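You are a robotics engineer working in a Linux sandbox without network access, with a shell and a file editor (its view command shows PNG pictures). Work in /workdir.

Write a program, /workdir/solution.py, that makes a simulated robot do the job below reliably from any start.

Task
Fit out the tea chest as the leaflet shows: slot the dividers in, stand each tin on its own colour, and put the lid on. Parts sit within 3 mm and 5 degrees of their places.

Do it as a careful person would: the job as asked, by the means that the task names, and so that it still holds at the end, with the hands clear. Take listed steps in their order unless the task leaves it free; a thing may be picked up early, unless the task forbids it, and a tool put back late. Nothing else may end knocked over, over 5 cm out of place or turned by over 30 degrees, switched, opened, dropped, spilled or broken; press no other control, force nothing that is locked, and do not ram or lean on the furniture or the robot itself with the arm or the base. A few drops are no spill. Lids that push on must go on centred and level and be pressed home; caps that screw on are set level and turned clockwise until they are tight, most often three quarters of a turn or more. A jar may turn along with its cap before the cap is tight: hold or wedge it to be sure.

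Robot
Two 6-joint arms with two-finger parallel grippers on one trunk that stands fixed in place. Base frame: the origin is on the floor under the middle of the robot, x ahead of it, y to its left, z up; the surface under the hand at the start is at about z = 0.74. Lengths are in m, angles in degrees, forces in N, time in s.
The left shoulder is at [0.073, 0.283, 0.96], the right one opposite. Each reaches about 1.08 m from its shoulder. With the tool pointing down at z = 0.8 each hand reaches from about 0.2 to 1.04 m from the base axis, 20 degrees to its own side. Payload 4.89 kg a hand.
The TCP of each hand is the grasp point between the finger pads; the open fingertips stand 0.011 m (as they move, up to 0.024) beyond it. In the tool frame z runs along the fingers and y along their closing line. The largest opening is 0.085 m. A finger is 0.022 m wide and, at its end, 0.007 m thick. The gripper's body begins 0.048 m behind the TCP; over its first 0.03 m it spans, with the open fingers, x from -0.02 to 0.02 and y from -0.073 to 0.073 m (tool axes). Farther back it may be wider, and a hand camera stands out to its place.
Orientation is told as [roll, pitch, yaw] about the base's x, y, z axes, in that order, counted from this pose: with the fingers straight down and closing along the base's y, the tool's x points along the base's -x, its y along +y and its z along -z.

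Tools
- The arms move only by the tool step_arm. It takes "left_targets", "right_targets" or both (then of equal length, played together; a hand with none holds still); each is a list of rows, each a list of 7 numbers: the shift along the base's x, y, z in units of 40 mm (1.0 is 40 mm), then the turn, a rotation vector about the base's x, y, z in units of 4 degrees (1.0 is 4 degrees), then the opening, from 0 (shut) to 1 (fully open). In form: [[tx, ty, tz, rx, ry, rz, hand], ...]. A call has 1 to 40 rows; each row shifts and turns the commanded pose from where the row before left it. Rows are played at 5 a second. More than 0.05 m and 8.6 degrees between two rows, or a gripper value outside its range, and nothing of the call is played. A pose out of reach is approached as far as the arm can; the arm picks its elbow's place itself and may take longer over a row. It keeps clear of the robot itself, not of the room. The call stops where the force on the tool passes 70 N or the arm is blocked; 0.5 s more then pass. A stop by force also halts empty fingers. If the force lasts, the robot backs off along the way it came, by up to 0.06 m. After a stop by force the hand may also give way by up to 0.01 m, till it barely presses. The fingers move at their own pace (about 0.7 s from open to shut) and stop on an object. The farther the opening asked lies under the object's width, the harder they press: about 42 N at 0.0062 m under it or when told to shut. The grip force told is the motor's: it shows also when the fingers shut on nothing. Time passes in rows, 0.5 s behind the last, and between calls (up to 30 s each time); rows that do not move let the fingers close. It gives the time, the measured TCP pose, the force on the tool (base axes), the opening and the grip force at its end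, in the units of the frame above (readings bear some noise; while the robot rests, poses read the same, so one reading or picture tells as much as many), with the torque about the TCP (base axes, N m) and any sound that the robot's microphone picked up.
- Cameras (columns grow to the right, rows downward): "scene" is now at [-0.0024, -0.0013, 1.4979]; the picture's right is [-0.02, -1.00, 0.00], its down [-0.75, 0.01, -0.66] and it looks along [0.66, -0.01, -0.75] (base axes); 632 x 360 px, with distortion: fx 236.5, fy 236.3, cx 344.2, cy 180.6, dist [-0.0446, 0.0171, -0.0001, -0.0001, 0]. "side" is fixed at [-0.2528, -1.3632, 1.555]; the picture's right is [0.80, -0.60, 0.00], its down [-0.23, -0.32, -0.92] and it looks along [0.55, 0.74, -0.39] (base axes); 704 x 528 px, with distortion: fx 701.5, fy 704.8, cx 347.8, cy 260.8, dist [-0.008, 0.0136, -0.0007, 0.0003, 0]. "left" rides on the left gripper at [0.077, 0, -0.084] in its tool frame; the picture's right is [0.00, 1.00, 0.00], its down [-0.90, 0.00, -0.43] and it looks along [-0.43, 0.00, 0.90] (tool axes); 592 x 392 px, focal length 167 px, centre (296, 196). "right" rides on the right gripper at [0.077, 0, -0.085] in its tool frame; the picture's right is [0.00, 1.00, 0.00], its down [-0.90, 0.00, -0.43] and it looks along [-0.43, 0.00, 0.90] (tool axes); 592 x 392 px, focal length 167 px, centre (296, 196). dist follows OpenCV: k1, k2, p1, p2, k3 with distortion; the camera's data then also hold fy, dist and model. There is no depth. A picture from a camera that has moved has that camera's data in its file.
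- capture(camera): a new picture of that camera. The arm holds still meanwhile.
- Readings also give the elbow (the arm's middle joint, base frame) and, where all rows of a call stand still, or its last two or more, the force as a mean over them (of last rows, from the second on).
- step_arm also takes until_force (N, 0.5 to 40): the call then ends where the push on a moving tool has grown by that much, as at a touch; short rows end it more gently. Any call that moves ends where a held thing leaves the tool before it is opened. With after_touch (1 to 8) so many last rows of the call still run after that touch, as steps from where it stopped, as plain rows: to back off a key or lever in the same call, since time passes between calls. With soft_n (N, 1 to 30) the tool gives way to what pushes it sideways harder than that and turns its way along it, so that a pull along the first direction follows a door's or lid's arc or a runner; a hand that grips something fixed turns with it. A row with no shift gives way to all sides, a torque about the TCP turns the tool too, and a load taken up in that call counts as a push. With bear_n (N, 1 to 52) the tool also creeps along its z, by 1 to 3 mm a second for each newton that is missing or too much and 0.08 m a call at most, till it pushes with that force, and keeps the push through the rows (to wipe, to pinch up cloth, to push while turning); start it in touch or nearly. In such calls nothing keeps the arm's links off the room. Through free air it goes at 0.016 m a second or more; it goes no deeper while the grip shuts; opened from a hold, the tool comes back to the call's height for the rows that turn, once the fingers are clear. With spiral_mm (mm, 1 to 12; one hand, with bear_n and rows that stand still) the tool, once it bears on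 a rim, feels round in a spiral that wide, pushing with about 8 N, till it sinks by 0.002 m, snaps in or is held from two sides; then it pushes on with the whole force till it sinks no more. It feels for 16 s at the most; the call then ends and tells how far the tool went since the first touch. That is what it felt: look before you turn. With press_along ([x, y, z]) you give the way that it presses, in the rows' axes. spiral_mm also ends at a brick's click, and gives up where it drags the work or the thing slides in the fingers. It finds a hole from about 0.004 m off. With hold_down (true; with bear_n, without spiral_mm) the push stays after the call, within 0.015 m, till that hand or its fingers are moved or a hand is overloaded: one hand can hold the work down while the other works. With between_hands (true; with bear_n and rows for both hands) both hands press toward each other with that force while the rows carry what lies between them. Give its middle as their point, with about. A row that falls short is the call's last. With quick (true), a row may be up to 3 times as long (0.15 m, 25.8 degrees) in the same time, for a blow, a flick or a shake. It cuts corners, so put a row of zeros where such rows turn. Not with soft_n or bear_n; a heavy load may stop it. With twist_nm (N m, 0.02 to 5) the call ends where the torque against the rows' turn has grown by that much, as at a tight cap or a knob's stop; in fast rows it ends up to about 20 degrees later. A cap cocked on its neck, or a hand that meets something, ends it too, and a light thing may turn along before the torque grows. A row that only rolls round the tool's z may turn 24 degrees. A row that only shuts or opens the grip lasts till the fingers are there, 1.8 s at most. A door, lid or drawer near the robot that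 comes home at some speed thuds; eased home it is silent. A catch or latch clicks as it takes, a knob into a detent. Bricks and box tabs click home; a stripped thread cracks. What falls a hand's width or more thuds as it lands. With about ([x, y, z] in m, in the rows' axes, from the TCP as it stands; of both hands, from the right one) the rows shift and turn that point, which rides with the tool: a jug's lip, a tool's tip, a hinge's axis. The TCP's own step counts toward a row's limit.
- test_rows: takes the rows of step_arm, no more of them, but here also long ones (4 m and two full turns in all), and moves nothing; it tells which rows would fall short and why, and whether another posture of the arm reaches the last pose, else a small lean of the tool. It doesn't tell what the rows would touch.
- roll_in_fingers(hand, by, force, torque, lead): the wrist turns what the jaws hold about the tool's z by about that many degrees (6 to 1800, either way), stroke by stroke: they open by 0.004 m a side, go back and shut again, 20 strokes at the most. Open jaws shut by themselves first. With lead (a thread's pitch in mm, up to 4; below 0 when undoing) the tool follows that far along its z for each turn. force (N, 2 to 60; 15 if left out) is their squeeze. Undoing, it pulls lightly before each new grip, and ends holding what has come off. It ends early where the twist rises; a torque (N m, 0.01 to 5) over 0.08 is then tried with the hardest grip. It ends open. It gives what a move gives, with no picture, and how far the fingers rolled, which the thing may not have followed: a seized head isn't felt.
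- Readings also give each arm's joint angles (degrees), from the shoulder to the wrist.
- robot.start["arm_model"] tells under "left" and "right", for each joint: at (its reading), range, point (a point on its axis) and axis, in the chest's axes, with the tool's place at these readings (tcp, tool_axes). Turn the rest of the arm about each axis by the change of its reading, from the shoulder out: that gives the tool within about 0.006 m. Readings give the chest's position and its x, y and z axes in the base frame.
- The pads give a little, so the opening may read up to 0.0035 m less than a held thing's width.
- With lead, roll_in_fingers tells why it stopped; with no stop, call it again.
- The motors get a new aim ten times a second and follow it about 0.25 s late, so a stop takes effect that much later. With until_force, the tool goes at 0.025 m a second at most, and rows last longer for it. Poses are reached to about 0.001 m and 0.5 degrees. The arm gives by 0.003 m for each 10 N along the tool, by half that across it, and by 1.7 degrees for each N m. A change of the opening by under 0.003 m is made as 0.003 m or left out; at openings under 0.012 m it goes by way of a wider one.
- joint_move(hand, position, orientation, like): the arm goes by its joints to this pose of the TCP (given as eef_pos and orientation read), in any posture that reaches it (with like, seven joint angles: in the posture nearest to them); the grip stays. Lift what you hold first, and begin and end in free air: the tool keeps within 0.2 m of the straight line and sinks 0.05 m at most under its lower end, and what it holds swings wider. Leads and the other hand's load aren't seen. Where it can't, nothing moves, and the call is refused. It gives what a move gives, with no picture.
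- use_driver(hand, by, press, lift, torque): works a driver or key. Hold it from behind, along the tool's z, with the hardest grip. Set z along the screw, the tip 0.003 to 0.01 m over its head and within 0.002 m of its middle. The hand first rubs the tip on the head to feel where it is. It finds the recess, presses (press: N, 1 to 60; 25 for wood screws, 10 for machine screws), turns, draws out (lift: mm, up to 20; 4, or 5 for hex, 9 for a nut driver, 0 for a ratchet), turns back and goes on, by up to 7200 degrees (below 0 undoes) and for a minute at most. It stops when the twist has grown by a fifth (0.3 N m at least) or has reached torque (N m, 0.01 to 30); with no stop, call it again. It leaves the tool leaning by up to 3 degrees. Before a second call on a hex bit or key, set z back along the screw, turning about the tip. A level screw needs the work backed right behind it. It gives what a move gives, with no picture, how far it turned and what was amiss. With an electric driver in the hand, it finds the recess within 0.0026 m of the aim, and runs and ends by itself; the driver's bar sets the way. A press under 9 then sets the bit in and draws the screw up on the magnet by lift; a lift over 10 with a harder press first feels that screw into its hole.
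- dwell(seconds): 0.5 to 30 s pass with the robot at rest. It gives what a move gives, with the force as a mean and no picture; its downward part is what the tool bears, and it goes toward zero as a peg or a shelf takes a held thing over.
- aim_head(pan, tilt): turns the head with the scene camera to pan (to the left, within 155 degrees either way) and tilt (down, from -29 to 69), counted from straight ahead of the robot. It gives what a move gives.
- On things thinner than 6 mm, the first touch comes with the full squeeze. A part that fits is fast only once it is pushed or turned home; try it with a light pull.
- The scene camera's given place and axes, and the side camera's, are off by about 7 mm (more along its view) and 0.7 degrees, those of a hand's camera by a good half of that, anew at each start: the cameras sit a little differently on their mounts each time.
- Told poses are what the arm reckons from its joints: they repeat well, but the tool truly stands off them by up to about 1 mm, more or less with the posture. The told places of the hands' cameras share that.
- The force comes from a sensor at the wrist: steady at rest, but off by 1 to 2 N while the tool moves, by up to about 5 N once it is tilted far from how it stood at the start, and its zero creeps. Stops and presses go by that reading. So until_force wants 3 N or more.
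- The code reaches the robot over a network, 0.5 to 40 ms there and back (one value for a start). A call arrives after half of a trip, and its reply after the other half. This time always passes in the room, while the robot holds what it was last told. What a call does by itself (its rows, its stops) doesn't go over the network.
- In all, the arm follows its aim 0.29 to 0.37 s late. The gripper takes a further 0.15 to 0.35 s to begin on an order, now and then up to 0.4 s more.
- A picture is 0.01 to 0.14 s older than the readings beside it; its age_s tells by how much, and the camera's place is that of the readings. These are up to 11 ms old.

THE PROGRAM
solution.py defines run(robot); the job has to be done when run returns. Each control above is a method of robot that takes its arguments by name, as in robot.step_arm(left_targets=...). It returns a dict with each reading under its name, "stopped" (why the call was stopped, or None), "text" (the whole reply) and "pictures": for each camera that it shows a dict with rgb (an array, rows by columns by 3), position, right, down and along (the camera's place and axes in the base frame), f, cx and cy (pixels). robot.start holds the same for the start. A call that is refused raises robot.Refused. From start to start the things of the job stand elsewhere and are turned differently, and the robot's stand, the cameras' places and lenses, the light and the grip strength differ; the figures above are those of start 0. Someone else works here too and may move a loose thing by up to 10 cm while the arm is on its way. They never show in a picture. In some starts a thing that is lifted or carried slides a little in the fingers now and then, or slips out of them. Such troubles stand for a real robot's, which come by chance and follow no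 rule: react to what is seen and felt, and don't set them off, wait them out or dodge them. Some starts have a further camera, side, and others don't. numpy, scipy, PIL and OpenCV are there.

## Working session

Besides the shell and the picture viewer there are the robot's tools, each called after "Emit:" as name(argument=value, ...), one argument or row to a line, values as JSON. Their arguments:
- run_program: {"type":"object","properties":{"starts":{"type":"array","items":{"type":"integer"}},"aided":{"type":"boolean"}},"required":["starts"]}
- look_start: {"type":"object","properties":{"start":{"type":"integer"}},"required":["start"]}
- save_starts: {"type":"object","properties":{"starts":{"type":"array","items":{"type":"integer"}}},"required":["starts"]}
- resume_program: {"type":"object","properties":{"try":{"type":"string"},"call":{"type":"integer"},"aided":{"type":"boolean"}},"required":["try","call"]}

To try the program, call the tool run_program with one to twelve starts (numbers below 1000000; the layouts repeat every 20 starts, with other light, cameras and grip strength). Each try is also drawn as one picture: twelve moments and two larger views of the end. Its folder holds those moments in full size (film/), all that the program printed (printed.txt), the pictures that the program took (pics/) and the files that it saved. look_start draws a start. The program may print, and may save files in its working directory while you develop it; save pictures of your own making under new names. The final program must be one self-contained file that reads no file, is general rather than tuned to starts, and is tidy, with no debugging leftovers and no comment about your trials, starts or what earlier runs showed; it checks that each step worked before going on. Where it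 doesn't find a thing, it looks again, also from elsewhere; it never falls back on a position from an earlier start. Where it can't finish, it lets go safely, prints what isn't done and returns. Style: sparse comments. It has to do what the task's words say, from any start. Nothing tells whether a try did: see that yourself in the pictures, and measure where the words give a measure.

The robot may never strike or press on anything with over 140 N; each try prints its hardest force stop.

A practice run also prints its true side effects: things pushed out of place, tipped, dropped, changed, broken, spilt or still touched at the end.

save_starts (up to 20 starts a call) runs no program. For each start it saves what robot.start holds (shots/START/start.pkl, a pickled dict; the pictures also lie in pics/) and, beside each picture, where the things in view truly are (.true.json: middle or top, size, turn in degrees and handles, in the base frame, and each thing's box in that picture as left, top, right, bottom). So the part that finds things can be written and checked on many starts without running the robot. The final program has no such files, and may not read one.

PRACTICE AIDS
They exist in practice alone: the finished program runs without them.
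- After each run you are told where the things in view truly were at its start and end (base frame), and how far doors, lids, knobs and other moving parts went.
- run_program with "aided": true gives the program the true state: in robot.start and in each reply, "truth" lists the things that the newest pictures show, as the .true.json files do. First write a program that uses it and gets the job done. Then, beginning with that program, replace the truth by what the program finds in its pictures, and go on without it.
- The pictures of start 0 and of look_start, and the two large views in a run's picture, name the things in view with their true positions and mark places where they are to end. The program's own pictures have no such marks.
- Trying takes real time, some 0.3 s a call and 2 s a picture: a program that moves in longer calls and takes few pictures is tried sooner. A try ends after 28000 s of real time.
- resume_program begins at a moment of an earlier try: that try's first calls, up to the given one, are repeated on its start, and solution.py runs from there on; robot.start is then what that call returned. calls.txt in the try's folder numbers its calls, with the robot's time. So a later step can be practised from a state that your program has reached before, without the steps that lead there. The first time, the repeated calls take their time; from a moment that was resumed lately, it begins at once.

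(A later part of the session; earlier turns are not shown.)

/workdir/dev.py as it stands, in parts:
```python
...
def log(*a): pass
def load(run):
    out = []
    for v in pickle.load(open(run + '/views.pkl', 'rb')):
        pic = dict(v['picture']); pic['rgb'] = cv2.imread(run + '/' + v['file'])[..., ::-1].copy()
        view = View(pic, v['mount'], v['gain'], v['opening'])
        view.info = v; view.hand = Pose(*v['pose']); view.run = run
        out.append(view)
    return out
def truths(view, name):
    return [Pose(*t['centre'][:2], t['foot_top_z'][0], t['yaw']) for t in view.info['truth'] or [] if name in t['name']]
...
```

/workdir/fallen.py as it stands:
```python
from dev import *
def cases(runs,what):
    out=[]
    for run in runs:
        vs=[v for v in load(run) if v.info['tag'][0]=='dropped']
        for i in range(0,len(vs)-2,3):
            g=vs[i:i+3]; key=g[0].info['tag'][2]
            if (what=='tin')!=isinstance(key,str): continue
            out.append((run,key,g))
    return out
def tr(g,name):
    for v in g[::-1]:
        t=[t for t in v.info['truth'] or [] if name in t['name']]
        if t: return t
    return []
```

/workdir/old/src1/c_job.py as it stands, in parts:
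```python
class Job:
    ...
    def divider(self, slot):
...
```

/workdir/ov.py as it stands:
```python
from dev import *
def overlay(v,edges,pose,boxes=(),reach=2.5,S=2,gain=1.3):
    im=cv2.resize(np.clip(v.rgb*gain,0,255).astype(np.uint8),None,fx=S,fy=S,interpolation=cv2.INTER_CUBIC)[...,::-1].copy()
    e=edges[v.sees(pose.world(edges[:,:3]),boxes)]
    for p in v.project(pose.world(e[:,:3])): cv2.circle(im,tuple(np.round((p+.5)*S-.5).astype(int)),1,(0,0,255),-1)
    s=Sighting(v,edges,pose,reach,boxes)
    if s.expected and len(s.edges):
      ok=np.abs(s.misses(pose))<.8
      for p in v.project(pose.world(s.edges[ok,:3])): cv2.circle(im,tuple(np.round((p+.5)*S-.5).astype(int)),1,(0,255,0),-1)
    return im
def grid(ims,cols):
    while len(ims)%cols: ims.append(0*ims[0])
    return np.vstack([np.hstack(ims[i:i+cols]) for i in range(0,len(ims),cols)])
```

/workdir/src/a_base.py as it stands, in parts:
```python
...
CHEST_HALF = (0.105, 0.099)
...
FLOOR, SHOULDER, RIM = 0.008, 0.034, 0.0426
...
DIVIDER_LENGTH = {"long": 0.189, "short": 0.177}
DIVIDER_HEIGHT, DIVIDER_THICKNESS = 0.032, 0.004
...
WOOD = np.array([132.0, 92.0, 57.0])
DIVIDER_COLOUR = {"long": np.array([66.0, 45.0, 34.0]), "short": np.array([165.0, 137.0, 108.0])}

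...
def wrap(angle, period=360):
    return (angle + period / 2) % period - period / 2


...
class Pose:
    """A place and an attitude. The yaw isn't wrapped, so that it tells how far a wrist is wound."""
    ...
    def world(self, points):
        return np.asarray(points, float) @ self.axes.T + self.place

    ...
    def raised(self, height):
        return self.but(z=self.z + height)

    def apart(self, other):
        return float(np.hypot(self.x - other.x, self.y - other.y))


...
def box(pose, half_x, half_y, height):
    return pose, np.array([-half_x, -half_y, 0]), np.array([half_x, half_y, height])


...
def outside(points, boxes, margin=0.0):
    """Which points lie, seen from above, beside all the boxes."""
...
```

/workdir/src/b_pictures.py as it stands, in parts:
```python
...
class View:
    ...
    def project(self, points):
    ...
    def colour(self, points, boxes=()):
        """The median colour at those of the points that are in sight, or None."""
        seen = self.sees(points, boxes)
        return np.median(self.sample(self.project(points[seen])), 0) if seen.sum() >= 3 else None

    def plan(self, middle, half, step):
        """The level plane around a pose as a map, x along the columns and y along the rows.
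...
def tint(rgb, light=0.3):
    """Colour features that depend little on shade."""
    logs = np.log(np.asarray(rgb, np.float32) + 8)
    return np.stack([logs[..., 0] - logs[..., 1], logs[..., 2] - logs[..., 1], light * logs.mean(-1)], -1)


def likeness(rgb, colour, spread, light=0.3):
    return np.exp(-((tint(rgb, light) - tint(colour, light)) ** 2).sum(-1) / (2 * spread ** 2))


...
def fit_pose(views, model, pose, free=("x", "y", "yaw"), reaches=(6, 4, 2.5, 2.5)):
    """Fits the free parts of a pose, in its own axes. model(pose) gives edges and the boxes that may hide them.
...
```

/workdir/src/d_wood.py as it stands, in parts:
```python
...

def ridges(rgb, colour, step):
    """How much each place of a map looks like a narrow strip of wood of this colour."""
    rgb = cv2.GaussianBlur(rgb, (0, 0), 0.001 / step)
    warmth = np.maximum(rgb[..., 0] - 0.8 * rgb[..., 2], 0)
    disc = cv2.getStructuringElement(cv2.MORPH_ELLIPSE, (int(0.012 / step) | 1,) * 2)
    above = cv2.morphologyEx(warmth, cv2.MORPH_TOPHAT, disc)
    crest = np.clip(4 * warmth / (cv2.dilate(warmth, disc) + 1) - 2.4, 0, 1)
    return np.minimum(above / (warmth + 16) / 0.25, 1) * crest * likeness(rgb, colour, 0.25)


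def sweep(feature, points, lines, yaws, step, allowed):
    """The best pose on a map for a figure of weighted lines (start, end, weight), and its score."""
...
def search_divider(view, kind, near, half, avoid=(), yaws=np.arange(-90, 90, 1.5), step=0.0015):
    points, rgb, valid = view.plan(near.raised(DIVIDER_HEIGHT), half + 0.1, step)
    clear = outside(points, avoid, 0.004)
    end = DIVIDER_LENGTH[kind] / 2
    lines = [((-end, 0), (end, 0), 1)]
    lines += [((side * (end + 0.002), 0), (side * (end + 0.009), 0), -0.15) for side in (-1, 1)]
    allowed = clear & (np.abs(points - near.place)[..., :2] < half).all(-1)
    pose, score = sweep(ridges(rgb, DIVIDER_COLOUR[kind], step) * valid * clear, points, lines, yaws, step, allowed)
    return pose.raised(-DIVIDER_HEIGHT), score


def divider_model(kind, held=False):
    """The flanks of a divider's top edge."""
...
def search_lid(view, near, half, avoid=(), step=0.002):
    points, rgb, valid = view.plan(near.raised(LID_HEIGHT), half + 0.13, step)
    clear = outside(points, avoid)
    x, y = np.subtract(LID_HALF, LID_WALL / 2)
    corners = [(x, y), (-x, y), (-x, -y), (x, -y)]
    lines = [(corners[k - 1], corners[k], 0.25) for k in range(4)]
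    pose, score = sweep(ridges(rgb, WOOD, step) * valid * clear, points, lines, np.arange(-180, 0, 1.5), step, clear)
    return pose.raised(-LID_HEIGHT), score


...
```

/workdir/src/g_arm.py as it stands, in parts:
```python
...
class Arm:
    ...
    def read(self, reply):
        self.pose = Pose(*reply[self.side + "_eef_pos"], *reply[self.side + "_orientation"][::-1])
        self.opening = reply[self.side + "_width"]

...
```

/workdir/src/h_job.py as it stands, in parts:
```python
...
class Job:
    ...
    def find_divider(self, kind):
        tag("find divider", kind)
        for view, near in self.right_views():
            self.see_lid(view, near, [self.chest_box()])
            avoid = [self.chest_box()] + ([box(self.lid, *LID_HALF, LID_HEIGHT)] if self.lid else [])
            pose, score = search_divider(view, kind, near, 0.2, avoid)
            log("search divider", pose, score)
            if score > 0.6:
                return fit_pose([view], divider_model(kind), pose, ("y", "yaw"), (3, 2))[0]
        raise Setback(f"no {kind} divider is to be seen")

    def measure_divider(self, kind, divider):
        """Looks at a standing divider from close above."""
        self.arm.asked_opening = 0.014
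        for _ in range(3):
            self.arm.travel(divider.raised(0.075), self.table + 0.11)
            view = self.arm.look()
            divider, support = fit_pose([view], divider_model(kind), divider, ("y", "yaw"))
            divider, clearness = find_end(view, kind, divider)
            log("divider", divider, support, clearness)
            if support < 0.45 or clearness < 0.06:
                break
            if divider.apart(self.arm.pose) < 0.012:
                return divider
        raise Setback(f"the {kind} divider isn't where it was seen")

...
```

```bash
cd /workdir; python3 dig.py runs/018_* 2>&1 | cut -c1-220
```

```text
== runs/018_start34
   slide at 221 ('assam tin', array([ -7.8,   0.4, -33.6]), 0.0) -> ('assam tin', array([ -8.5,  -0.3, -39.2]), 0.0)
   [229 438s] short of home 0.005
   slide at 283 ('oolong tin', array([  0.8,   0.6, -32. ]), 0.0) -> ('oolong tin', array([  1. ,  -0.1, -38.1]), 1.0)
   [290 548s] short of home 0.0053
   slide at 304 ('rose tin', array([ 12.3,   0.2, -34.3]), 0.0) -> ('rose tin', array([ 13.6,   1. , -37.4]), 1.0)
   [312 588s] short of home 0.0038
   [355 672s] NOTE search chest <651.6 62.1 740.4 | -82.0 0.0 0.0> 0.6852
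   [366 692s] NOTE knob -0.0003
   checks cam:0.7/6 cam:0.3/-0 gin:0.7/-0 roo:0.6/-0 ass:1.4/1 sen:0.7/-0 min:0.3/-0 ool:0.6/2 ros:0.5/-0 ber:1.1/-0 lid:0.3/0
   true 0.3/-1 1.1/-1 1.3/-1 2.1/1 0.0/-1 0.9/0 0.5/1 0.4/-1 2.2/0
== runs/018_start35
   [71 136s] short of home 0.0158
   [73 140s] short of home 0.0154
   [75 143s] short of home 0.0157
   [78 147s] short of home 0.0157
   [81 152s] NOTE divider not home
   [91 173s] short of home -0.0019
   [114 215s] short of home 0.0126
   [390 724s] NOTE knob 0.0002
   checks cam:1.8/-0 cam:0.9/2 gin:0.4/0 roo:1.5/0 ass:0.7/0 sen:1.1/-1 min:0.1/0 ool:0.8/-1 ros:1.1/-1 ber:0.7/-0 lid:0.4/-0
   true 1.5/0 1.0/0 1.9/-1 0.1/0 1.0/-1 0.9/0 1.0/-1 2.2/-1 2.2/-1
== runs/018_start36
   slide at 64 ('long divider', array([  0.3,   0. , -18.1]), 0.0) -> ('long divider', array([  0.1,  -0.1, -20.9]), 0.0)
   [345 647s] NOTE knob -0.0004
   checks cam:0.6/0 gin:1.1/0 roo:1.2/0 ass:0.5/1 sen:0.3/0 min:0.2/0 ool:1.0/0 ros:0.8/0 ber:0.8/0 lid:0.5/0
   true 0.1/0 1.0/-1 1.0/0 1.0/0 0.0/0 1.0/0 0.1/0 1.0/0 1.5/0
== runs/018_start37
   slide at 114 ('short divider', array([  2.5,   1. , -20.4]), 0.0) -> ('short divider', array([  1.9,   0.8, -39.4]), 1.0)
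      115 r 17r [0.6751, -0.2594, 0.8129] [-0.3, -0.2, -3.6] w 0.0 30.5 F [0.6, 0.3, 0.5] [-0.03, 0.08, -0.02] stopped in row 2 (right hand): the held thing left the tool; the commanded pose is now the measured one
   [115 213s] SETBACK a part slipped out of the right hand
      262 l 22r [0.7354, 0.2089, 0.8781] [-0.2, -0.2, 0.1] w 0.0051 0.9 F [-0.3, 0.5, -0.1] [-0.07, -0.02, 0.0] stopped in row 6 (left hand): the held thing left the tool; the commanded pose is now the measured one
   [262 478s] SETBACK a part slipped out of the left hand
   [387 717s] NOTE knob -0.0006
   checks cam:2.3/-0 cam:0.4/-0 gin:0.7/-0 roo:0.7/1 ass:1.2/-0 sen:1.1/-1 min:1.3/-0 ool:0.5/-0 ros:0.5/-0 ber:0.7/1 lid:0.6/0
   true 0.8/0 1.7/0 2.3/1 0.8/0 1.0/-1 0.8/0 1.3/0 1.7/0 0.8/1
== runs/018_start38
      267 l 28r [0.5761, 0.1534, 0.8817] [0.4, -0.2, 89.4] w 0.0153 2.3 F [-0.8, -0.5, 0.0] [0.07, -0.08, 0.01] stopped in row 7 (left hand): the held thing left the tool; the commanded pose is now the measured one
   [267 509s] SETBACK a part slipped out of the left hand
   [280 528s] SETBACK the mint tin isn't to be seen
   [289 544s] SETBACK the mint tin isn't to be seen
   [298 560s] SETBACK the mint tin isn't to be seen
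   [308 576s] SETBACK the mint tin isn't to be seen
   checks cam:2.5/-1 cam:0.4/-3 cam:0.8/-1 gin:1.4/0 roo:1.3/0 ass:1.0/0 sen:0.4/0
== runs/018_start39
   [383 720s] NOTE knob -0.0002
   checks cam:1.6/1 gin:0.6/-0 roo:1.0/0 ass:2.3/-0 ass:0.4/-0 sen:0.8/1 min:2.0/-0 min:0.5/-0 ool:2.2/-0 ool:0.1/-0 ros:1.2/1 ber:0.5/0 lid:0.9/0
   true 1.4/-1 1.0/-1 0.3/0 0.3/0 1.0/0 1.2/0 1.2/-1 1.9/0 1.6/0
== runs/018_start40
   [97 182s] short of home 0.0153
   [101 188s] short of home 0.0159
   [105 193s] short of home 0.0154
   [108 198s] short of home 0.0157
   [112 203s] NOTE divider not home
   [122 222s] short of home 0.0152
   [124 226s] short of home 0.0153
   [128 231s] short of home 0.0153
   [132 237s] short of home 0.015
   [135 241s] NOTE divider not home
   [145 261s] short of home 0.0148
   [147 264s] short of home 0.0153
   [151 269s] short of home 0.0151
   [155 275s] short of home 0.0153
   [158 279s] NOTE divider not home
   [161 284s] SETBACK the short divider doesn't go into its slots
   [184 331s] short of home 0.0157
   [186 335s] short of home 0.0158
   [189 339s] short of home 0.0155
   [192 344s] short of home 0.0155
   [196 349s] NOTE divider not home
   [208 371s] short of home 0.0152
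   [210 374s] short of home 0.0153
   [213 379s] short of home 0.0155
   [217 384s] short of home 0.0153
   [221 390s] NOTE divider not home
   [231 409s] short of home 0.0154
   [233 413s] short of home 0.0153
   [235 416s] short of home 0.0154
   [238 420s] short of home 0.0157
   [241 425s] NOTE divider not home
   [243 429s] SETBACK the short divider doesn't go into its slots
   [267 478s] short of home 0.0156
   [269 481s] short of home 0.0156
   [271 484s] short of home 0.0155
   [275 490s] short of home 0.0158
   [278 494s] NOTE divider not home
   [290 517s] short of home 0.0154
   [293 521s] short of home 0.0155
   [296 526s] short of home 0.0154
   [299 530s] short of home 0.0155
   [303 535s] NOTE divider not home
   [314 556s] short of home 0.0154
   [317 561s] short of home 0.0155
   [320 565s] short of home 0.0153
   [324 570s] short of home 0.0155
   [327 575s] NOTE divider not home
   [330 580s] SETBACK the short divider doesn't go into its slots
   [354 631s] short of home 0.0152
   [357 635s] short of home 0.0154
   [361 641s] short of home 0.0151
   [365 646s] short of home 0.0151
   [368 651s] NOTE divider not home
   [379 672s] short of home 0.0152
   [381 675s] short of home 0.0152
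   [384 680s] short of home 0.0153
   [387 684s] short of home 0.0155
   [390 688s] NOTE divider not home
   [401 710s] short of home 0.0152
   [403 713s] short of home 0.0153
   [406 717s] short of home 0.0152
   [410 723s] short of home 0.0153
   [413 727s] NOTE divider not home
   [416 732s] SETBACK the short divider doesn't go into its slots
   [437 778s] short of home 0.0156
   [440 782s] short of home 0.0156
   [444 788s] short of home 0.0155
   [448 793s] short of home 0.0156
   [451 797s] NOTE divider not home
   [461 817s] short of home 0.015
   [463 820s] short of home 0.0153
   [467 826s] short of home 0.0148
   [470 830s] short of home 0.0152
   [474 835s] NOTE divider not home
   [484 855s] short of home 0.0151
   [486 858s] short of home 0.0155
   [490 864s] short of home 0.0154
   [494 869s] short of home 0.0153
   [497 874s] NOTE divider not home
   [498 876s] SETBACK the short divider doesn't go into its slots
   checks 
== runs/018_start41
   slide at 253 ('oolong tin', array([ -0.9,  -0.3, -32.1]), 1.0) -> ('oolong tin', array([ -1.3,  -0.1, -42.9]), 1.0)
   [260 491s] short of home 0.0096
   slide at 274 ('rose tin', array([ -0.9,  -0.1, -32.8]), 0.0) -> ('rose tin', array([ -0.8,  -0.4, -35.6]), 0.0)
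   [279 527s] short of home 0.0029
   [325 613s] NOTE search chest <648.2 83.0 739.6 | -92.0 0.0 0.0> 0.829
   [336 633s] NOTE knob 0.0002
   checks cam:0.4/-1 gin:0.4/0 roo:0.2/0 ass:0.8/0 sen:0.6/0 min:0.4/0 ool:1.5/0 ros:1.3/0 ber:1.0/0 lid:0.3/-0
   true 1.4/0 1.0/0 1.4/0 1.0/0 2.0/0 1.4/0 1.0/0 2.2/0 0.0/0
```

```bash
cd /workdir; grep -E '^\[|TRUTH' runs/018_start40/log.txt | sed -n 1,50p | cut -c1-170; ls runs/018_start40/w0[0-7]*; echo; grep -E '^\[|TRUTH' runs/018_start35/log.txt | sed -n 10,62p | cut -c1-170
```

```text
      TRUTH leaflet ([0.937, 0.0, 0.873], -88.0, 0)
      TRUTH black tray ([0.673, -0.318, 0.747], -90.0, 0)
[12 24s] mount [-0.0003  0.0011 -0.0005  0.2693  0.3421 -0.0464] <612.1 -14.6 740.4 | -172.1 0.0 0.0> 0.9556
[14 29s] wall 0.584 0.1429
[26 51s] mount [-0.0006  0.0043 -0.0028 -0.0693  0.1815 -0.2375] <611.9 -15.0 739.4 | -171.9 0.0 0.0> 0.9433
[28 54s] lid <673.0 -378.6 743.4 | -89.7 0.0 0.0> 0.7425 0.6806
[28 54s] search divider <668.5 -202.0 743.4 | 0.0 0.0 0.0> 0.7678
[30 59s] divider <671.6 -200.6 743.4 | -0.1 0.0 0.0> 0.9394 0.1514
[30 59s] gap -0.0729
      TRUTH long divider ([0.673, -0.201, 0.78], 0.0, 0)
      TRUTH long divider ([0.625, -0.103, 0.816], 8.0, 0)
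[38 71s] chest <612.6 -15.1 739.4 | -172.0 0.0 0.0> 0.8844
      TRUTH long divider ([0.626, -0.104, 0.799], 8.0, 0)
[39 74s] hangs -0.0005
      TRUTH long divider ([0.626, -0.104, 0.811], 8.0, 0)
      TRUTH long divider ([0.6, -0.046, 0.811], 8.0, 0)
[42 77s] chest <612.1 -14.7 739.4 | -171.8 0.0 0.0> 0.9245
[42 77s] in hand <0.3 -0.0 -35.5 | 0.0 0.0 0.0> <-0.1 0.0 -35.5 | 0.0 0.0 0.0> 0.3694
      TRUTH long divider ([0.618, -0.044, 0.809], 8.0, 3)
      TRUTH long divider ([0.618, -0.043, 0.764], 8.0, 0)
[44 87s] short of home -0.0005
[48 92s] slot ('long', 0, 0.029, 0) <-0.0 -0.3 0.0 | -0.1 0.0 0.0> 0.8448
[50 95s] lid <672.9 -378.5 743.4 | -89.9 0.0 0.0> 0.7349 0.6649
[50 95s] search divider <676.0 -257.6 743.4 | 0.0 0.0 0.0> 0.6234
[52 100s] divider <677.6 -256.7 743.4 | -0.1 0.0 0.0> 0.7077 0.4128
[52 100s] gap -0.0167
      TRUTH glazed lid ([0.674, -0.381, 0.776], -90.0, 0)
[60 109s] divider <677.8 -256.4 743.4 | -0.0 0.0 0.0> 0.6769 0.4021
      TRUTH short divider ([0.673, -0.257, 0.78], 0.0, 0)
      TRUTH short divider ([0.62, -0.105, 0.816], 8.0, 0)
[68 122s] chest <612.7 -15.1 739.4 | -171.9 0.0 0.0> 0.9083
      TRUTH short divider ([0.621, -0.105, 0.799], 8.0, 0)
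[69 125s] hangs -0.0004
      TRUTH short divider ([0.621, -0.105, 0.811], 8.0, 0)
      TRUTH short divider ([0.586, 0.01, 0.811], 8.0, 0)
[72 128s] chest <611.9 -15.3 739.4 | -171.9 0.0 0.0> 0.8978
[72 128s] in hand <0.5 0.0 -36.0 | 0.0 0.0 0.0> <-0.1 0.0 -36.0 | 0.0 0.0 0.0> 0.2401
      TRUTH short divider ([0.604, 0.013, 0.809], 8.0, 3)
      TRUTH short divider ([0.604, 0.013, 0.764], 8.0, 0)
[74 138s] short of home -0.0004
[79 145s] slot ('long', 0, -0.029, 0) <-0.0 0.0 0.0 | -0.3 0.0 0.0> 1.0
[81 148s] lid <673.1 -382.7 743.4 | -89.9 0.0 0.0> 0.7325 0.6684
[81 148s] search divider <673.0 -229.1 743.4 | 0.0 0.0 0.0> 0.9408
[83 154s] divider <671.6 -228.8 743.4 | -0.2 0.0 0.0> 0.9846 0.4438
[83 154s] gap -0.0489
      TRUTH short divider ([0.672, -0.229, 0.78], 0.0, 0)
      TRUTH short divider ([0.708, -0.003, 0.816], -82.0, 0)
[89 165s] chest <610.5 -14.3 739.4 | -171.9 0.0 0.0> 0.6917
      TRUTH short divider ([0.707, -0.002, 0.799], -82.0, 0)
[90 168s] hangs -0.0003
runs/018_start40/w004_l.png
runs/018_start40/w006_l.png
runs/018_start40/w008_l.png
runs/018_start40/w010_l.png
runs/018_start40/w012_l.png
runs/018_start40/w014_l.png
runs/018_start40/w017_r.png
runs/018_start40/w020_r.png
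runs/018_start40/w022_r.png
runs/018_start40/w024_r.png
runs/018_start40/w026_r.png
runs/018_start40/w028_r.png
runs/018_start40/w030_r.png
runs/018_start40/w038_r.png
runs/018_start40/w042_r.png
runs/018_start40/w048_r.png
runs/018_start40/w050_r.png
runs/018_start40/w052_r.png
runs/018_start40/w060_r.png
runs/018_start40/w068_r.png
runs/018_start40/w072_r.png
runs/018_start40/w079_r.png

      TRUTH long divider ([0.683, -0.234, 0.781], -22.0, 0)
      TRUTH long divider ([0.753, -0.005, 0.815], 88.0, 0)
[41 77s] chest <664.8 -2.5 739.7 | -91.3 0.0 0.0> 0.9355
      TRUTH long divider ([0.753, -0.005, 0.799], 88.0, 0)
[42 79s] hangs -0.0002
      TRUTH long divider ([0.753, -0.005, 0.811], 88.0, 0)
      TRUTH long divider ([0.693, -0.022, 0.811], 88.0, 0)
      TRUTH long divider ([0.693, -0.02, 0.81], 88.0, 0)
[46 83s] chest <664.7 -3.5 739.7 | -91.3 0.0 0.0> 0.8462
[46 83s] in hand <0.2 -0.0 -35.7 | 0.0 0.0 0.0> <0.0 0.0 -35.7 | 0.0 0.0 0.0> 0.2424
      TRUTH long divider ([0.693, -0.002, 0.809], 88.0, 3)
      TRUTH long divider ([0.693, -0.003, 0.764], 89.0, 0)
[48 93s] short of home -0.0005
[54 102s] slot ('long', 0, 0.029, 0) <-0.0 -0.1 0.0 | -0.8 0.0 0.0> 0.9643
[56 104s] lid <618.4 -399.8 743.7 | -111.6 0.0 0.0> 0.7504 0.7902
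[56 104s] search divider <697.0 -210.5 743.7 | -21.0 0.0 0.0> 0.639
[58 109s] divider <693.4 -206.9 743.7 | -21.7 0.0 0.0> 0.7273 0.2297
[58 109s] gap -0.102
      TRUTH long divider ([0.693, -0.207, 0.78], -22.0, 0)
[64 121s] chest <664.8 -2.7 739.7 | -91.4 0.0 0.0> 0.9244
[65 123s] hangs -0.0005
      TRUTH long divider ([0.634, -0.019, 0.811], 89.0, 0)
[69 128s] chest <664.7 -4.1 739.7 | -91.3 0.0 0.0> 0.8649
[69 128s] in hand <-0.0 -0.0 -35.9 | 0.0 0.0 0.0> <0.1 0.0 -35.9 | 0.0 0.0 0.0> 0.1581
      TRUTH long divider ([0.636, -0.001, 0.809], 89.0, 3)
      TRUTH long divider ([0.636, -0.001, 0.782], 89.0, 11)
[71 136s] short of home 0.0158
      TRUTH long divider ([0.636, -0.002, 0.786], 89.0, 11)
[73 140s] short of home 0.0154
      TRUTH long divider ([0.636, 0.0, 0.786], 89.0, 11)
[75 143s] short of home 0.0157
[78 147s] short of home 0.0157
      TRUTH long divider ([0.634, -0.002, 0.781], 90.0, 11)
[81 152s] NOTE divider not home
      TRUTH long divider ([0.633, -0.002, 0.818], 89.0, 11)
      TRUTH long divider ([0.575, 0.0, 0.818], 89.0, 11)
[85 158s] chest <662.9 -4.8 739.7 | -91.9 0.0 0.0> 0.9906
      TRUTH long divider ([0.574, -0.001, 0.799], 88.0, 0)
[86 160s] hangs 0.0023
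      TRUTH long divider ([0.574, -0.001, 0.81], 88.0, 0)
      TRUTH long divider ([0.633, -0.021, 0.811], 88.0, 0)
[89 163s] chest <663.4 -4.3 739.7 | -91.9 0.0 0.0> 0.8722
[89 163s] in hand <0.1 -0.0 -33.6 | 0.0 0.0 0.0> <-0.0 -0.0 -33.6 | 0.0 0.0 0.0> 0.1603
      TRUTH long divider ([0.633, -0.003, 0.809], 88.0, 3)
      TRUTH long divider ([0.634, -0.004, 0.764], 88.0, 0)
[91 173s] short of home -0.0019
[97 181s] slot ('long', 0, -0.029, 0) <0.0 0.4 0.0 | -0.4 0.0 0.0> 0.8704
[99 184s] lid <618.5 -399.4 743.7 | -111.7 0.0 0.0> 0.7646 0.7816
[99 184s] search divider <674.5 -260.8 743.7 | -21.0 0.0 0.0> 0.9741
[102 191s] divider <672.9 -259.2 743.7 | -21.6 0.0 0.0> 1.0 0.4581
[102 191s] gap -0.0453
      TRUTH short divider ([0.673, -0.259, 0.78], -22.0, 0)
      TRUTH short divider ([0.66, -0.1, 0.816], -2.0, 0)
```

```bash
cd /workdir; cat mont.py | head -20; python3 mont.py v/a.png 2 1.5 0 runs/018_start40/w028_r.png runs/018_start40/w050_r.png runs/018_start40/w030_r.png runs/018_start40/w052_r.png
```

```text
import sys,cv2,numpy as np
# mont.py out cols scale rot files...
out,cols,sc,rot=sys.argv[1],int(sys.argv[2]),float(sys.argv[3]),int(sys.argv[4])
ims=[]
for f in sys.argv[5:]:
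    im=cv2.imread(f)
    if rot: im=im[::-1,::-1].copy()
    im=cv2.resize(im,None,fx=sc,fy=sc,interpolation=cv2.INTER_CUBIC if sc>1 else cv2.INTER_AREA)
    cv2.putText(im,f.split('/')[-1][:-4],(5,20),0,.6,(0,255,255),1)
    ims.append(im)
H=max(i.shape[0] for i in ims);W=max(i.shape[1] for i in ims)
ims=[cv2.copyMakeBorder(i,0,H-i.shape[0],0,W-i.shape[1],0) for i in ims]
while len(ims)%cols: ims.append(np.zeros_like(ims[0]))
cv2.imwrite(out,np.vstack([np.hstack(ims[i:i+cols]) for i in range(0,len(ims),cols)]))
```

View /workdir/v/a.png

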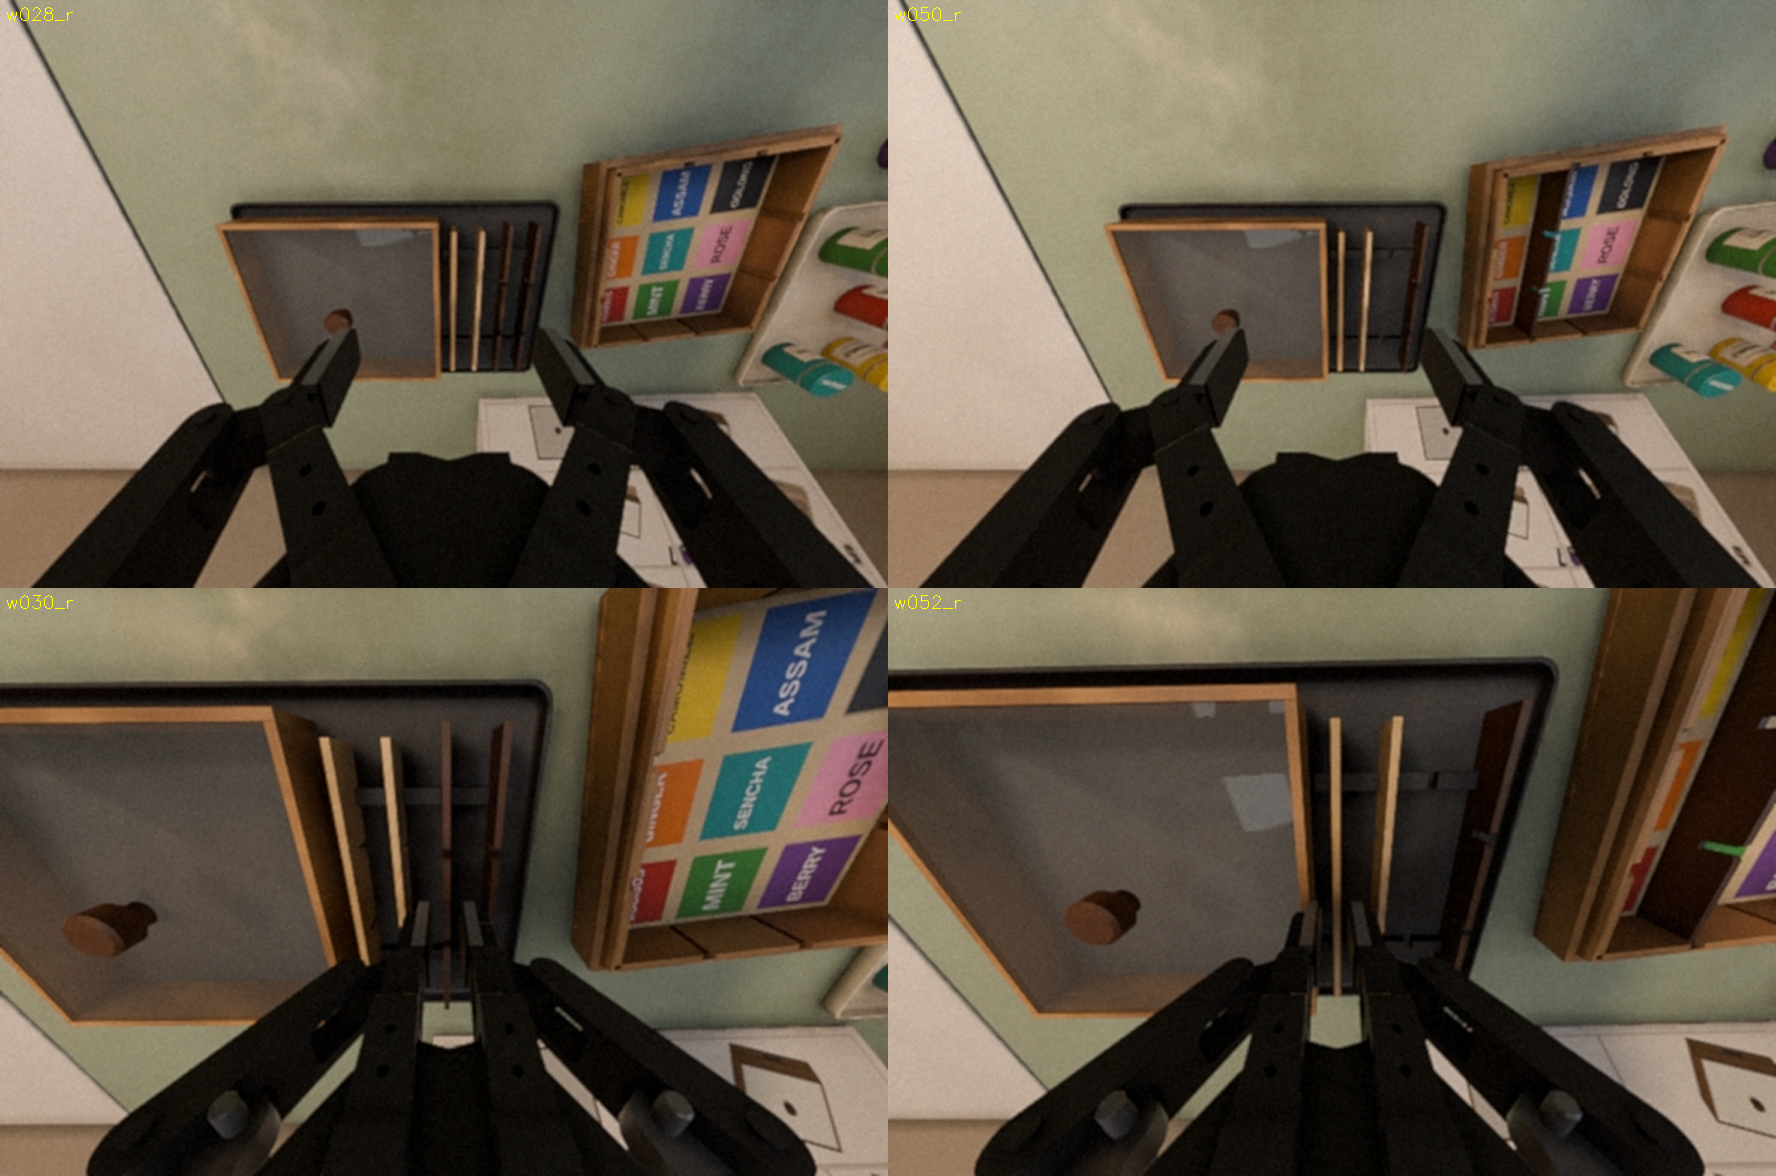

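```bash
cd /workdir; cat > t23.py <<'E'
from dev import *
rows=[]
for run in sorted(glob.glob('runs/01[24568]_*')):
    try: vs=load(run)
    except Exception as e: continue
    for v in vs:
        tg=v.info['tag']
        if tg[0] not in('find divider','divider pre'): continue
        for t in v.info['truth'] or []:
            if 'divider' in t['name'] and abs(t['foot_top_z'][0]-.744)<.002 and t['tilt']<3:
                kind=t['name'].split()[0]
                p=Pose(*t['centre'][:2],.7436,wrap(t['yaw'],180))
                if tg[0]=='divider pre' and p.apart(v.hand)>.012: continue
                p,sup=fit_pose([v],divider_model(kind),p,('y','yaw'),(3,2))
                pts=p.world([(x,0,DIVIDER_HEIGHT) for x in np.linspace(-.08,.08,60)])
                c=v.colour(pts)
                rows.append((tg[0],kind,run,v.info['n'],c,sup))
for tg in('find divider','divider pre'):
  for kind in('long','short'):
    c=np.array([r[4] for r in rows if r[0]==tg and r[1]==kind and r[4] is not None])
    print(tg,kind,len(c)); print(np.percentile(c,[0,2,50,98,100],axis=0).round().T)
    print(np.percentile(tint(c),[0,2,50,98,100],axis=0).T)
E
python3 t23.py
```

```text
find divider long 138
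[[40. 43. 57. 73. 75.]
 [29. 30. 41. 53. 55.]
 [23. 24. 33. 44. 44.]]
[[ 0.2292  0.2334  0.2775  0.3481  0.3754]
 [-0.3081 -0.276  -0.1868 -0.1435 -0.1384]
 [ 1.0963  1.1033  1.1768  1.2407  1.2504]]
find divider short 305
[[112. 119. 154. 189. 199.]
 [ 86.  92. 125. 158. 173.]
 [ 59.  63.  94. 128. 144.]]
[[ 0.1349  0.1423  0.1959  0.2478  0.2586]
 [-0.3686 -0.3409 -0.2623 -0.1711 -0.1565]
 [ 1.3533  1.373   1.4603  1.5304  1.556 ]]
divider pre long 84
[[41. 43. 53. 70. 72.]
 [28. 28. 36. 49. 50.]
 [18. 19. 26. 37. 38.]]
[[ 0.2798  0.2838  0.3211  0.3974  0.4184]
 [-0.3652 -0.3644 -0.2477 -0.1961 -0.1859]
 [ 1.0808  1.0833  1.1438  1.2175  1.223 ]]
divider pre short 134
[[ 94. 104. 140. 168. 174.]
 [ 72.  81. 108. 139. 143.]
 [ 51.  55.  73. 104. 109.]]
[[ 0.1582  0.174   0.2419  0.2839  0.2903]
 [-0.4408 -0.4298 -0.3583 -0.2461 -0.2272]
 [ 1.308   1.3385  1.4121  1.4887  1.4984]]
```

```bash
cd /workdir; cat > t24.py <<'E'
from dev import *
DARK=62
def ridges2(rgb, kind, step):
    rgb = cv2.GaussianBlur(rgb, (0, 0), 0.001 / step)
    warmth = np.maximum(rgb[..., 0] - 0.8 * rgb[..., 2], 0)
    disc = cv2.getStructuringElement(cv2.MORPH_ELLIPSE, (int(W / step) | 1,) * 2)
    above = cv2.morphologyEx(warmth, cv2.MORPH_TOPHAT, disc)
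    crest = np.clip(4 * warmth / (cv2.dilate(warmth, disc) + 1) - 2.4, 0, 1)
    return np.minimum(above / (warmth + 16) / 0.25, 1) * crest * likeness(rgb, DIVIDER_COLOUR[kind], SP, LI)
def search2(view, kind, near, half, avoid=(), yaws=np.arange(-45, 45, 1.5), step=0.0015):
    points, rgb, valid = view.plan(near.raised(DIVIDER_HEIGHT), half + 0.1, step)
    clear = outside(points, avoid, 0.004)
    end = DIVIDER_LENGTH[kind] / 2
    lines = [((-end, 0), (end, 0), 1)]
    lines += [((side * (end + 0.002), 0), (side * (end + 0.009), 0), -0.15) for side in (-1, 1)]
    allowed = clear & (np.abs(points - near.place)[..., :2] < half).all(-1)
    f=ridges2(rgb, kind, step) * valid * clear
    out=[]
    for i in range(3):
        pose, score = sweep(f, points, lines, yaws, step, allowed)
        out.append((pose.raised(-DIVIDER_HEIGHT), score))
        f=f*outside(points,[box(pose,.11,.008,0)])
    return out
cases=[]
for run in sorted(glob.glob('runs/01[568]_*')):
    for v in load(run):
        tg=v.info['tag']
        if tg[0]=='find divider': cases.append(v)
print(len(cases))
DIVIDER_COLOUR['long']=np.array([56.,40,32]); DIVIDER_COLOUR['short']=np.array([150.,122,92])
for W,SP,LI in ((.012,.25,.3),(.012,.25,.5),(.018,.25,.5)):
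  res={'long':[],'short':[]}
  for v in cases:
    kind=v.info['tag'][1]
    T=[(t['name'].split()[0],Pose(*t['centre'],t['yaw'])) for t in v.info['truth'] if 'divider' in t['name']]
    ch=truths(v,'tea chest'); lid=truths(v,'lid')
    avoid=[box(p,*CHEST_HALF,RIM) for p in ch+lid]
    r=search2(v,kind,Pose(v.eye[0]+.08,v.eye[1],.7436),.2,avoid)
    good=[s for p,s in r if any(k==kind and p.apart(q)<.012 for k,q in T)]
    bad=[s for p,s in r if not any(k==kind and p.apart(q)<.012 for k,q in T)]
    res[kind].append((max(good,default=0),max(bad,default=0)))
  for k in res:
    a=np.array(res[k]); print(W,SP,LI,k,'good',np.percentile(a[:,0],[0,3,10,50]),'bad',np.percentile(a[:,1],[50,90,100]),'margin',np.sort(a[:,0]-a[:,1])[:3])
E
time python3 t24.py
```

```text
Still running in the background as job /tmp/bash_jobs.1000/f9c0e17b3d63 (pid 6008).
```

```bash
cat /tmp/bash_jobs.1000/f9c0e17b3d63/stdout; cd /workdir; cat > t25.py <<'E'
from fallen import *
from ov import grid
ims=[]
for run,key,g in cases(sorted(glob.glob('runs/017_*')),'tin'):
    t=tr(g,key)
    if not t or t[0]['tilt']<8: continue
    t=t[0]; print(run,key,t['centre'],t['tilt'],t['yaw'])
    for v in g:
        u,w=v.project(np.array(t['centre'])).astype(int)
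        im=cv2.copyMakeBorder(np.clip(v.rgb*1.3,0,255).astype(np.uint8),100,100,100,100,0)[w+50:w+150,u+50:u+150,::-1]
        ims.append(cv2.resize(im,(200,200),interpolation=cv2.INTER_CUBIC))
cv2.imwrite('v/a.png',grid(ims,9)); print(t)
E
python3 t25.py
```

```text
112
0.012 0.25 0.3 long good [0.4898 0.598  0.7713 0.8499] bad [0.4635 0.5233 0.5988] margin [-0.0226 -0.0175  0.1723]
0.012 0.25 0.3 short good [0.7325 0.8623 0.9176 0.9639] bad [0.0856 0.1918 0.3005] margin [0.5244 0.6668 0.6754]
0.012 0.25 0.5 long good [0.4771 0.5836 0.7572 0.8283] bad [0.2243 0.3035 0.4989] margin [0.1405 0.2111 0.3578]
0.012 0.25 0.5 short good [0.7266 0.8022 0.8853 0.9527] bad [0.0844 0.143  0.279 ] margin [0.631  0.6823 0.705 ]
0.018 0.25 0.5 long good [0.5195 0.6797 0.7752 0.8281] bad [0.2226 0.3017 0.4983] margin [0.2121 0.2579 0.3589]
0.018 0.25 0.5 short good [0.7913 0.8198 0.885  0.9535] bad [0.0882 0.1571 0.3033] margin [0.6638 0.6793 0.6982]
runs/017_start0 camomile [0.621, 0.116, 0.762] 90 -83.0
runs/017_start0 ginger [0.647, 0.205, 0.766] 90 -127.0
runs/017_start0 oolong [0.514, 0.136, 0.762] 90 -83.0Traceback (most recent call last):
  File "/workdir/t25.py", line 11, in <module>
    ims.append(cv2.resize(im,(200,200),interpolation=cv2.INTER_CUBIC))
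               ~~~~~~~~~~^^^^^^^^^^^^^^^^^^^^^^^^^^^^^^^^^^^^^^^^^^^^
cv2.error: OpenCV(4.12.0) /io/opencv/modules/imgproc/src/resize.cpp:4208: error: (-215:Assertion failed) !ssize.empty() in function 'resize'
```

View /workdir/v/a.png

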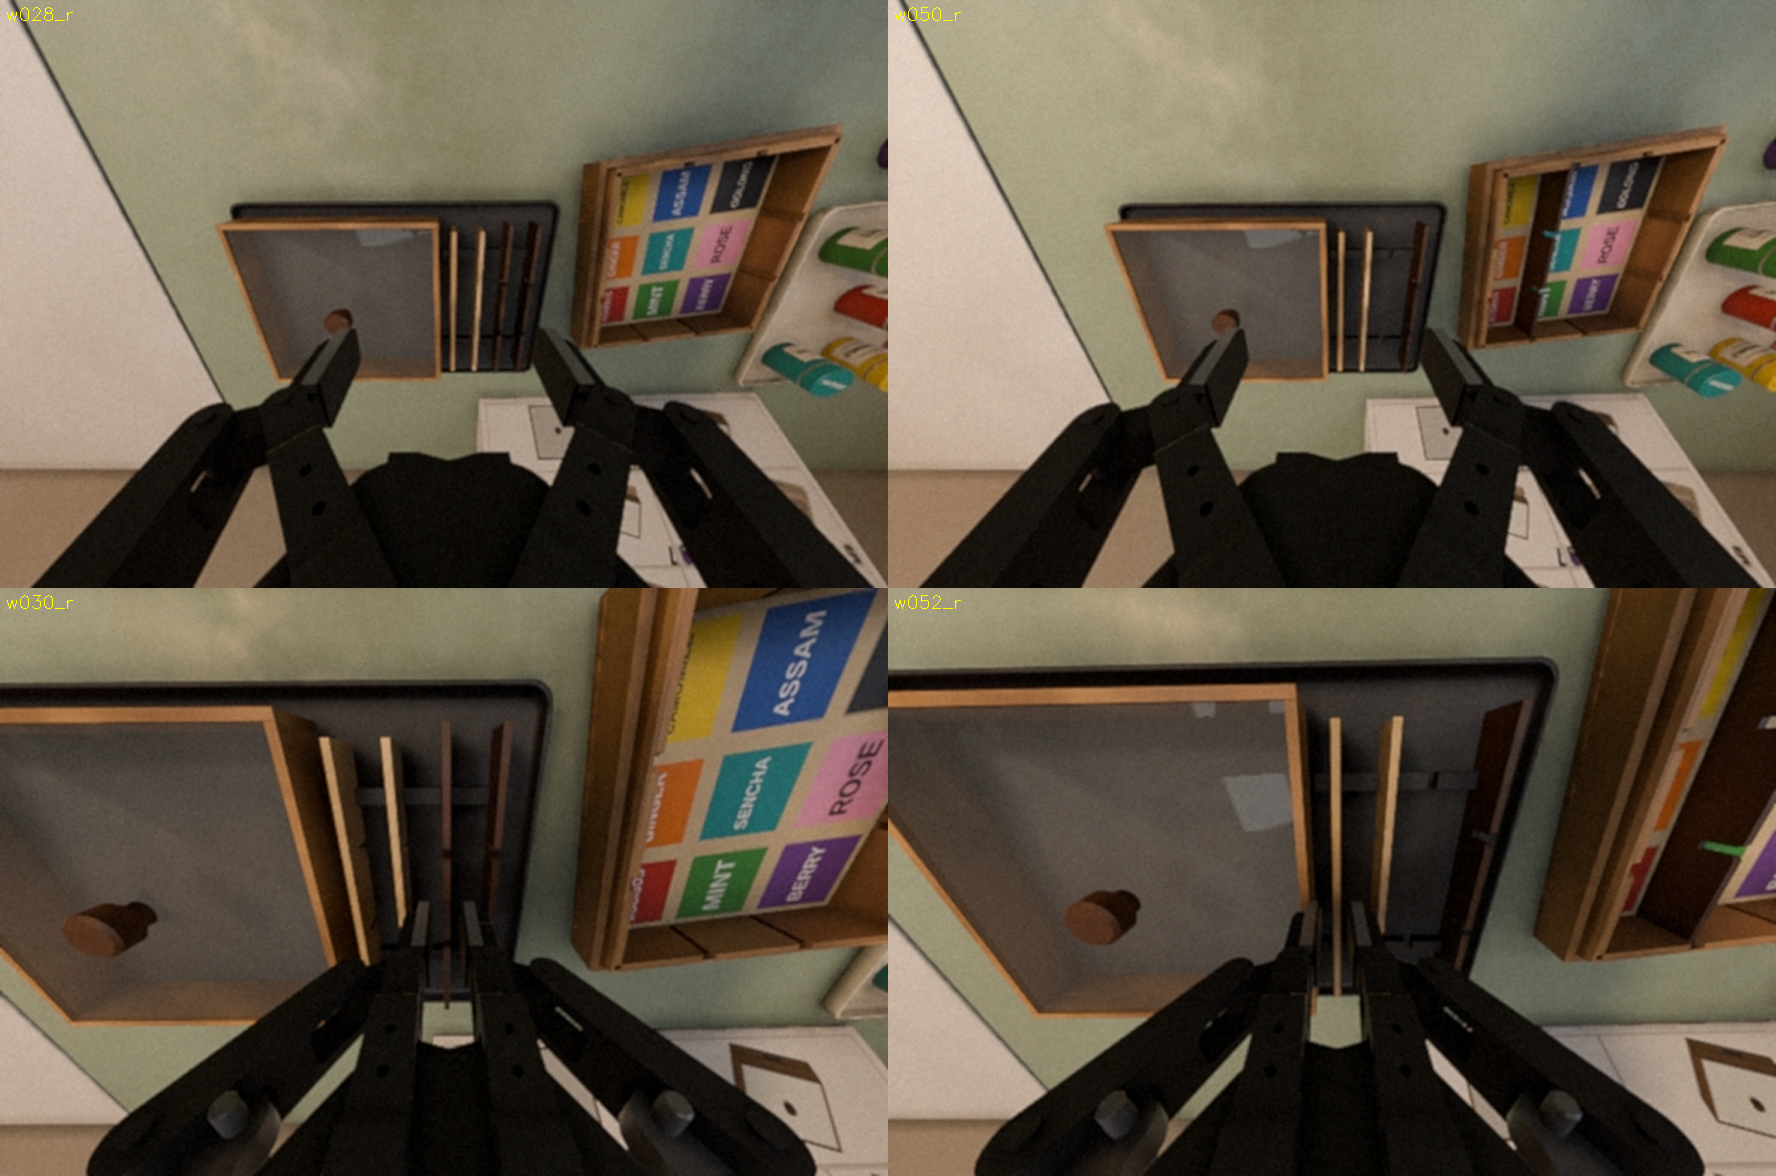

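```bash
cd /workdir; python3 - <<'E'
p='src/d_wood.py'; s=open(p).read()
s=s.replace('''def ridges(rgb, colour, step):
    """How much each place of a map looks like a narrow strip of wood of this colour."""
    rgb = cv2.GaussianBlur(rgb, (0, 0), 0.001 / step)
    warmth = np.maximum(rgb[..., 0] - 0.8 * rgb[..., 2], 0)
    disc = cv2.getStructuringElement(cv2.MORPH_ELLIPSE, (int(0.012 / step) | 1,) * 2)''','''def ridges(rgb, colour, step, width, light):
    """How much each place of a map looks like a strip of wood of this colour, under this width."""
    rgb = cv2.GaussianBlur(rgb, (0, 0), 0.001 / step)
    warmth = np.maximum(rgb[..., 0] - 0.8 * rgb[..., 2], 0)
    disc = cv2.getStructuringElement(cv2.MORPH_ELLIPSE, (int(width / step) | 1,) * 2)''')
s=s.replace("crest * likeness(rgb, colour, 0.25)","crest * likeness(rgb, colour, 0.25, light)")
s=s.replace('''    pose, score = sweep(ridges(rgb, DIVIDER_COLOUR[kind], step) * valid * clear, points, lines, yaws, step, allowed)
    return pose.raised(-DIVIDER_HEIGHT), score
''','''    strips = ridges(rgb, DIVIDER_COLOUR[kind], step, 0.018, 0.5) * valid * clear
    pose, score = sweep(strips, points, lines, yaws, step, allowed)
    return pose.raised(-DIVIDER_HEIGHT), score


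def kind_of(view, divider):
    """The long dividers are of dark wood and the short ones of light wood."""
    colour = view.colour(divider.world(np.linspace((-0.08, 0, DIVIDER_HEIGHT), (0.08, 0, DIVIDER_HEIGHT), 60)))
    return None if colour is None else "long" if colour[1] < 62 else "short"
''')
s=s.replace('''    pose, score = sweep(ridges(rgb, WOOD, step) * valid * clear, points, lines, np.arange(-180, 0, 1.5), step, clear)
''','''    strips = ridges(rgb, WOOD, step, 0.012, 0.3) * valid * clear
    pose, score = sweep(strips, points, lines, np.arange(-180, 0, 1.5), step, clear)
''')
open(p,'w').write(s)
p='src/a_base.py'; s=open(p).read()
s=s.replace('np.array([66.0, 45.0, 34.0]), "short": np.array([165.0, 137.0, 108.0])','np.array([56.0, 40.0, 32.0]), "short": np.array([150.0, 122.0, 92.0])')
open(p,'w').write(s)
p='src/h_job.py'; s=open(p).read()
s=s.replace('''            log("search divider", pose, score)
            if score > 0.6:''','''            log("search divider", pose, score)
            if score > 0.5:''')
s=s.replace("if support < 0.45 or clearness < 0.06:","if support < 0.45 or clearness < 0.06 or kind_of(view, divider) != kind:")
open(p,'w').write(s)
E
cat > t25.py <<'E'
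from fallen import *
from ov import grid
ims=[]
for run,key,g in cases(sorted(glob.glob('runs/017_*')),'tin'):
    t=tr(g,key)
    if not t or t[0]['tilt']<8: continue
    t=t[0]; print(run,key,t['centre'],t['tilt'],t['yaw'])
    for v in g:
        u,w=v.project(np.array(t['centre']))
        im=cv2.getRectSubPix(np.clip(v.rgb*1.3,0,255).astype(np.uint8),(90,90),(float(u),float(w)))[...,::-1]
        ims.append(cv2.resize(im,(180,180),interpolation=cv2.INTER_CUBIC))
cv2.imwrite('v/a.png',grid(ims,9)); print(t)
E
python3 t25.py
```

```text
runs/017_start0 camomile [0.621, 0.116, 0.762] 90 -83.0
runs/017_start0 ginger [0.647, 0.205, 0.766] 90 -127.0
runs/017_start0 oolong [0.514, 0.136, 0.762] 90 -83.0
runs/017_start1 ginger [0.687, 0.117, 0.77] 90 -146.0
runs/017_start1 rooibos [0.643, 0.285, 0.766] 90 178.0
runs/017_start1 assam [0.652, 0.401, 0.766] 90 -23.0
runs/017_start1 oolong [0.615, 0.212, 0.776] 34 -103.0
runs/017_start2 assam [0.659, 0.242, 0.766] 90 -123.0
runs/017_start2 rose [0.762, 0.177, 0.766] 90 -85.0
runs/017_start3 ginger [0.568, 0.166, 0.766] 90 -155.0
runs/017_start3 rooibos [0.576, -0.022, 0.769] 90 -164.0
runs/017_start3 mint [0.565, 0.308, 0.766] 90 -44.0
runs/017_start5 rooibos [0.445, 0.252, 0.762] 90 -104.0
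runs/017_start5 sencha [0.67, 0.158, 0.768] 73 -59.0
runs/017_start5 mint [0.561, 0.15, 0.761] 90 -33.0
[{'name': 'rose tin', 'centre': [0.724, 0.37, 0.772], 'size': [0.044, 0.044, 0.056], 'yaw': -79.0, 'tilt': 0, 'foot_top_z': [0.744, 0.8]}]
```

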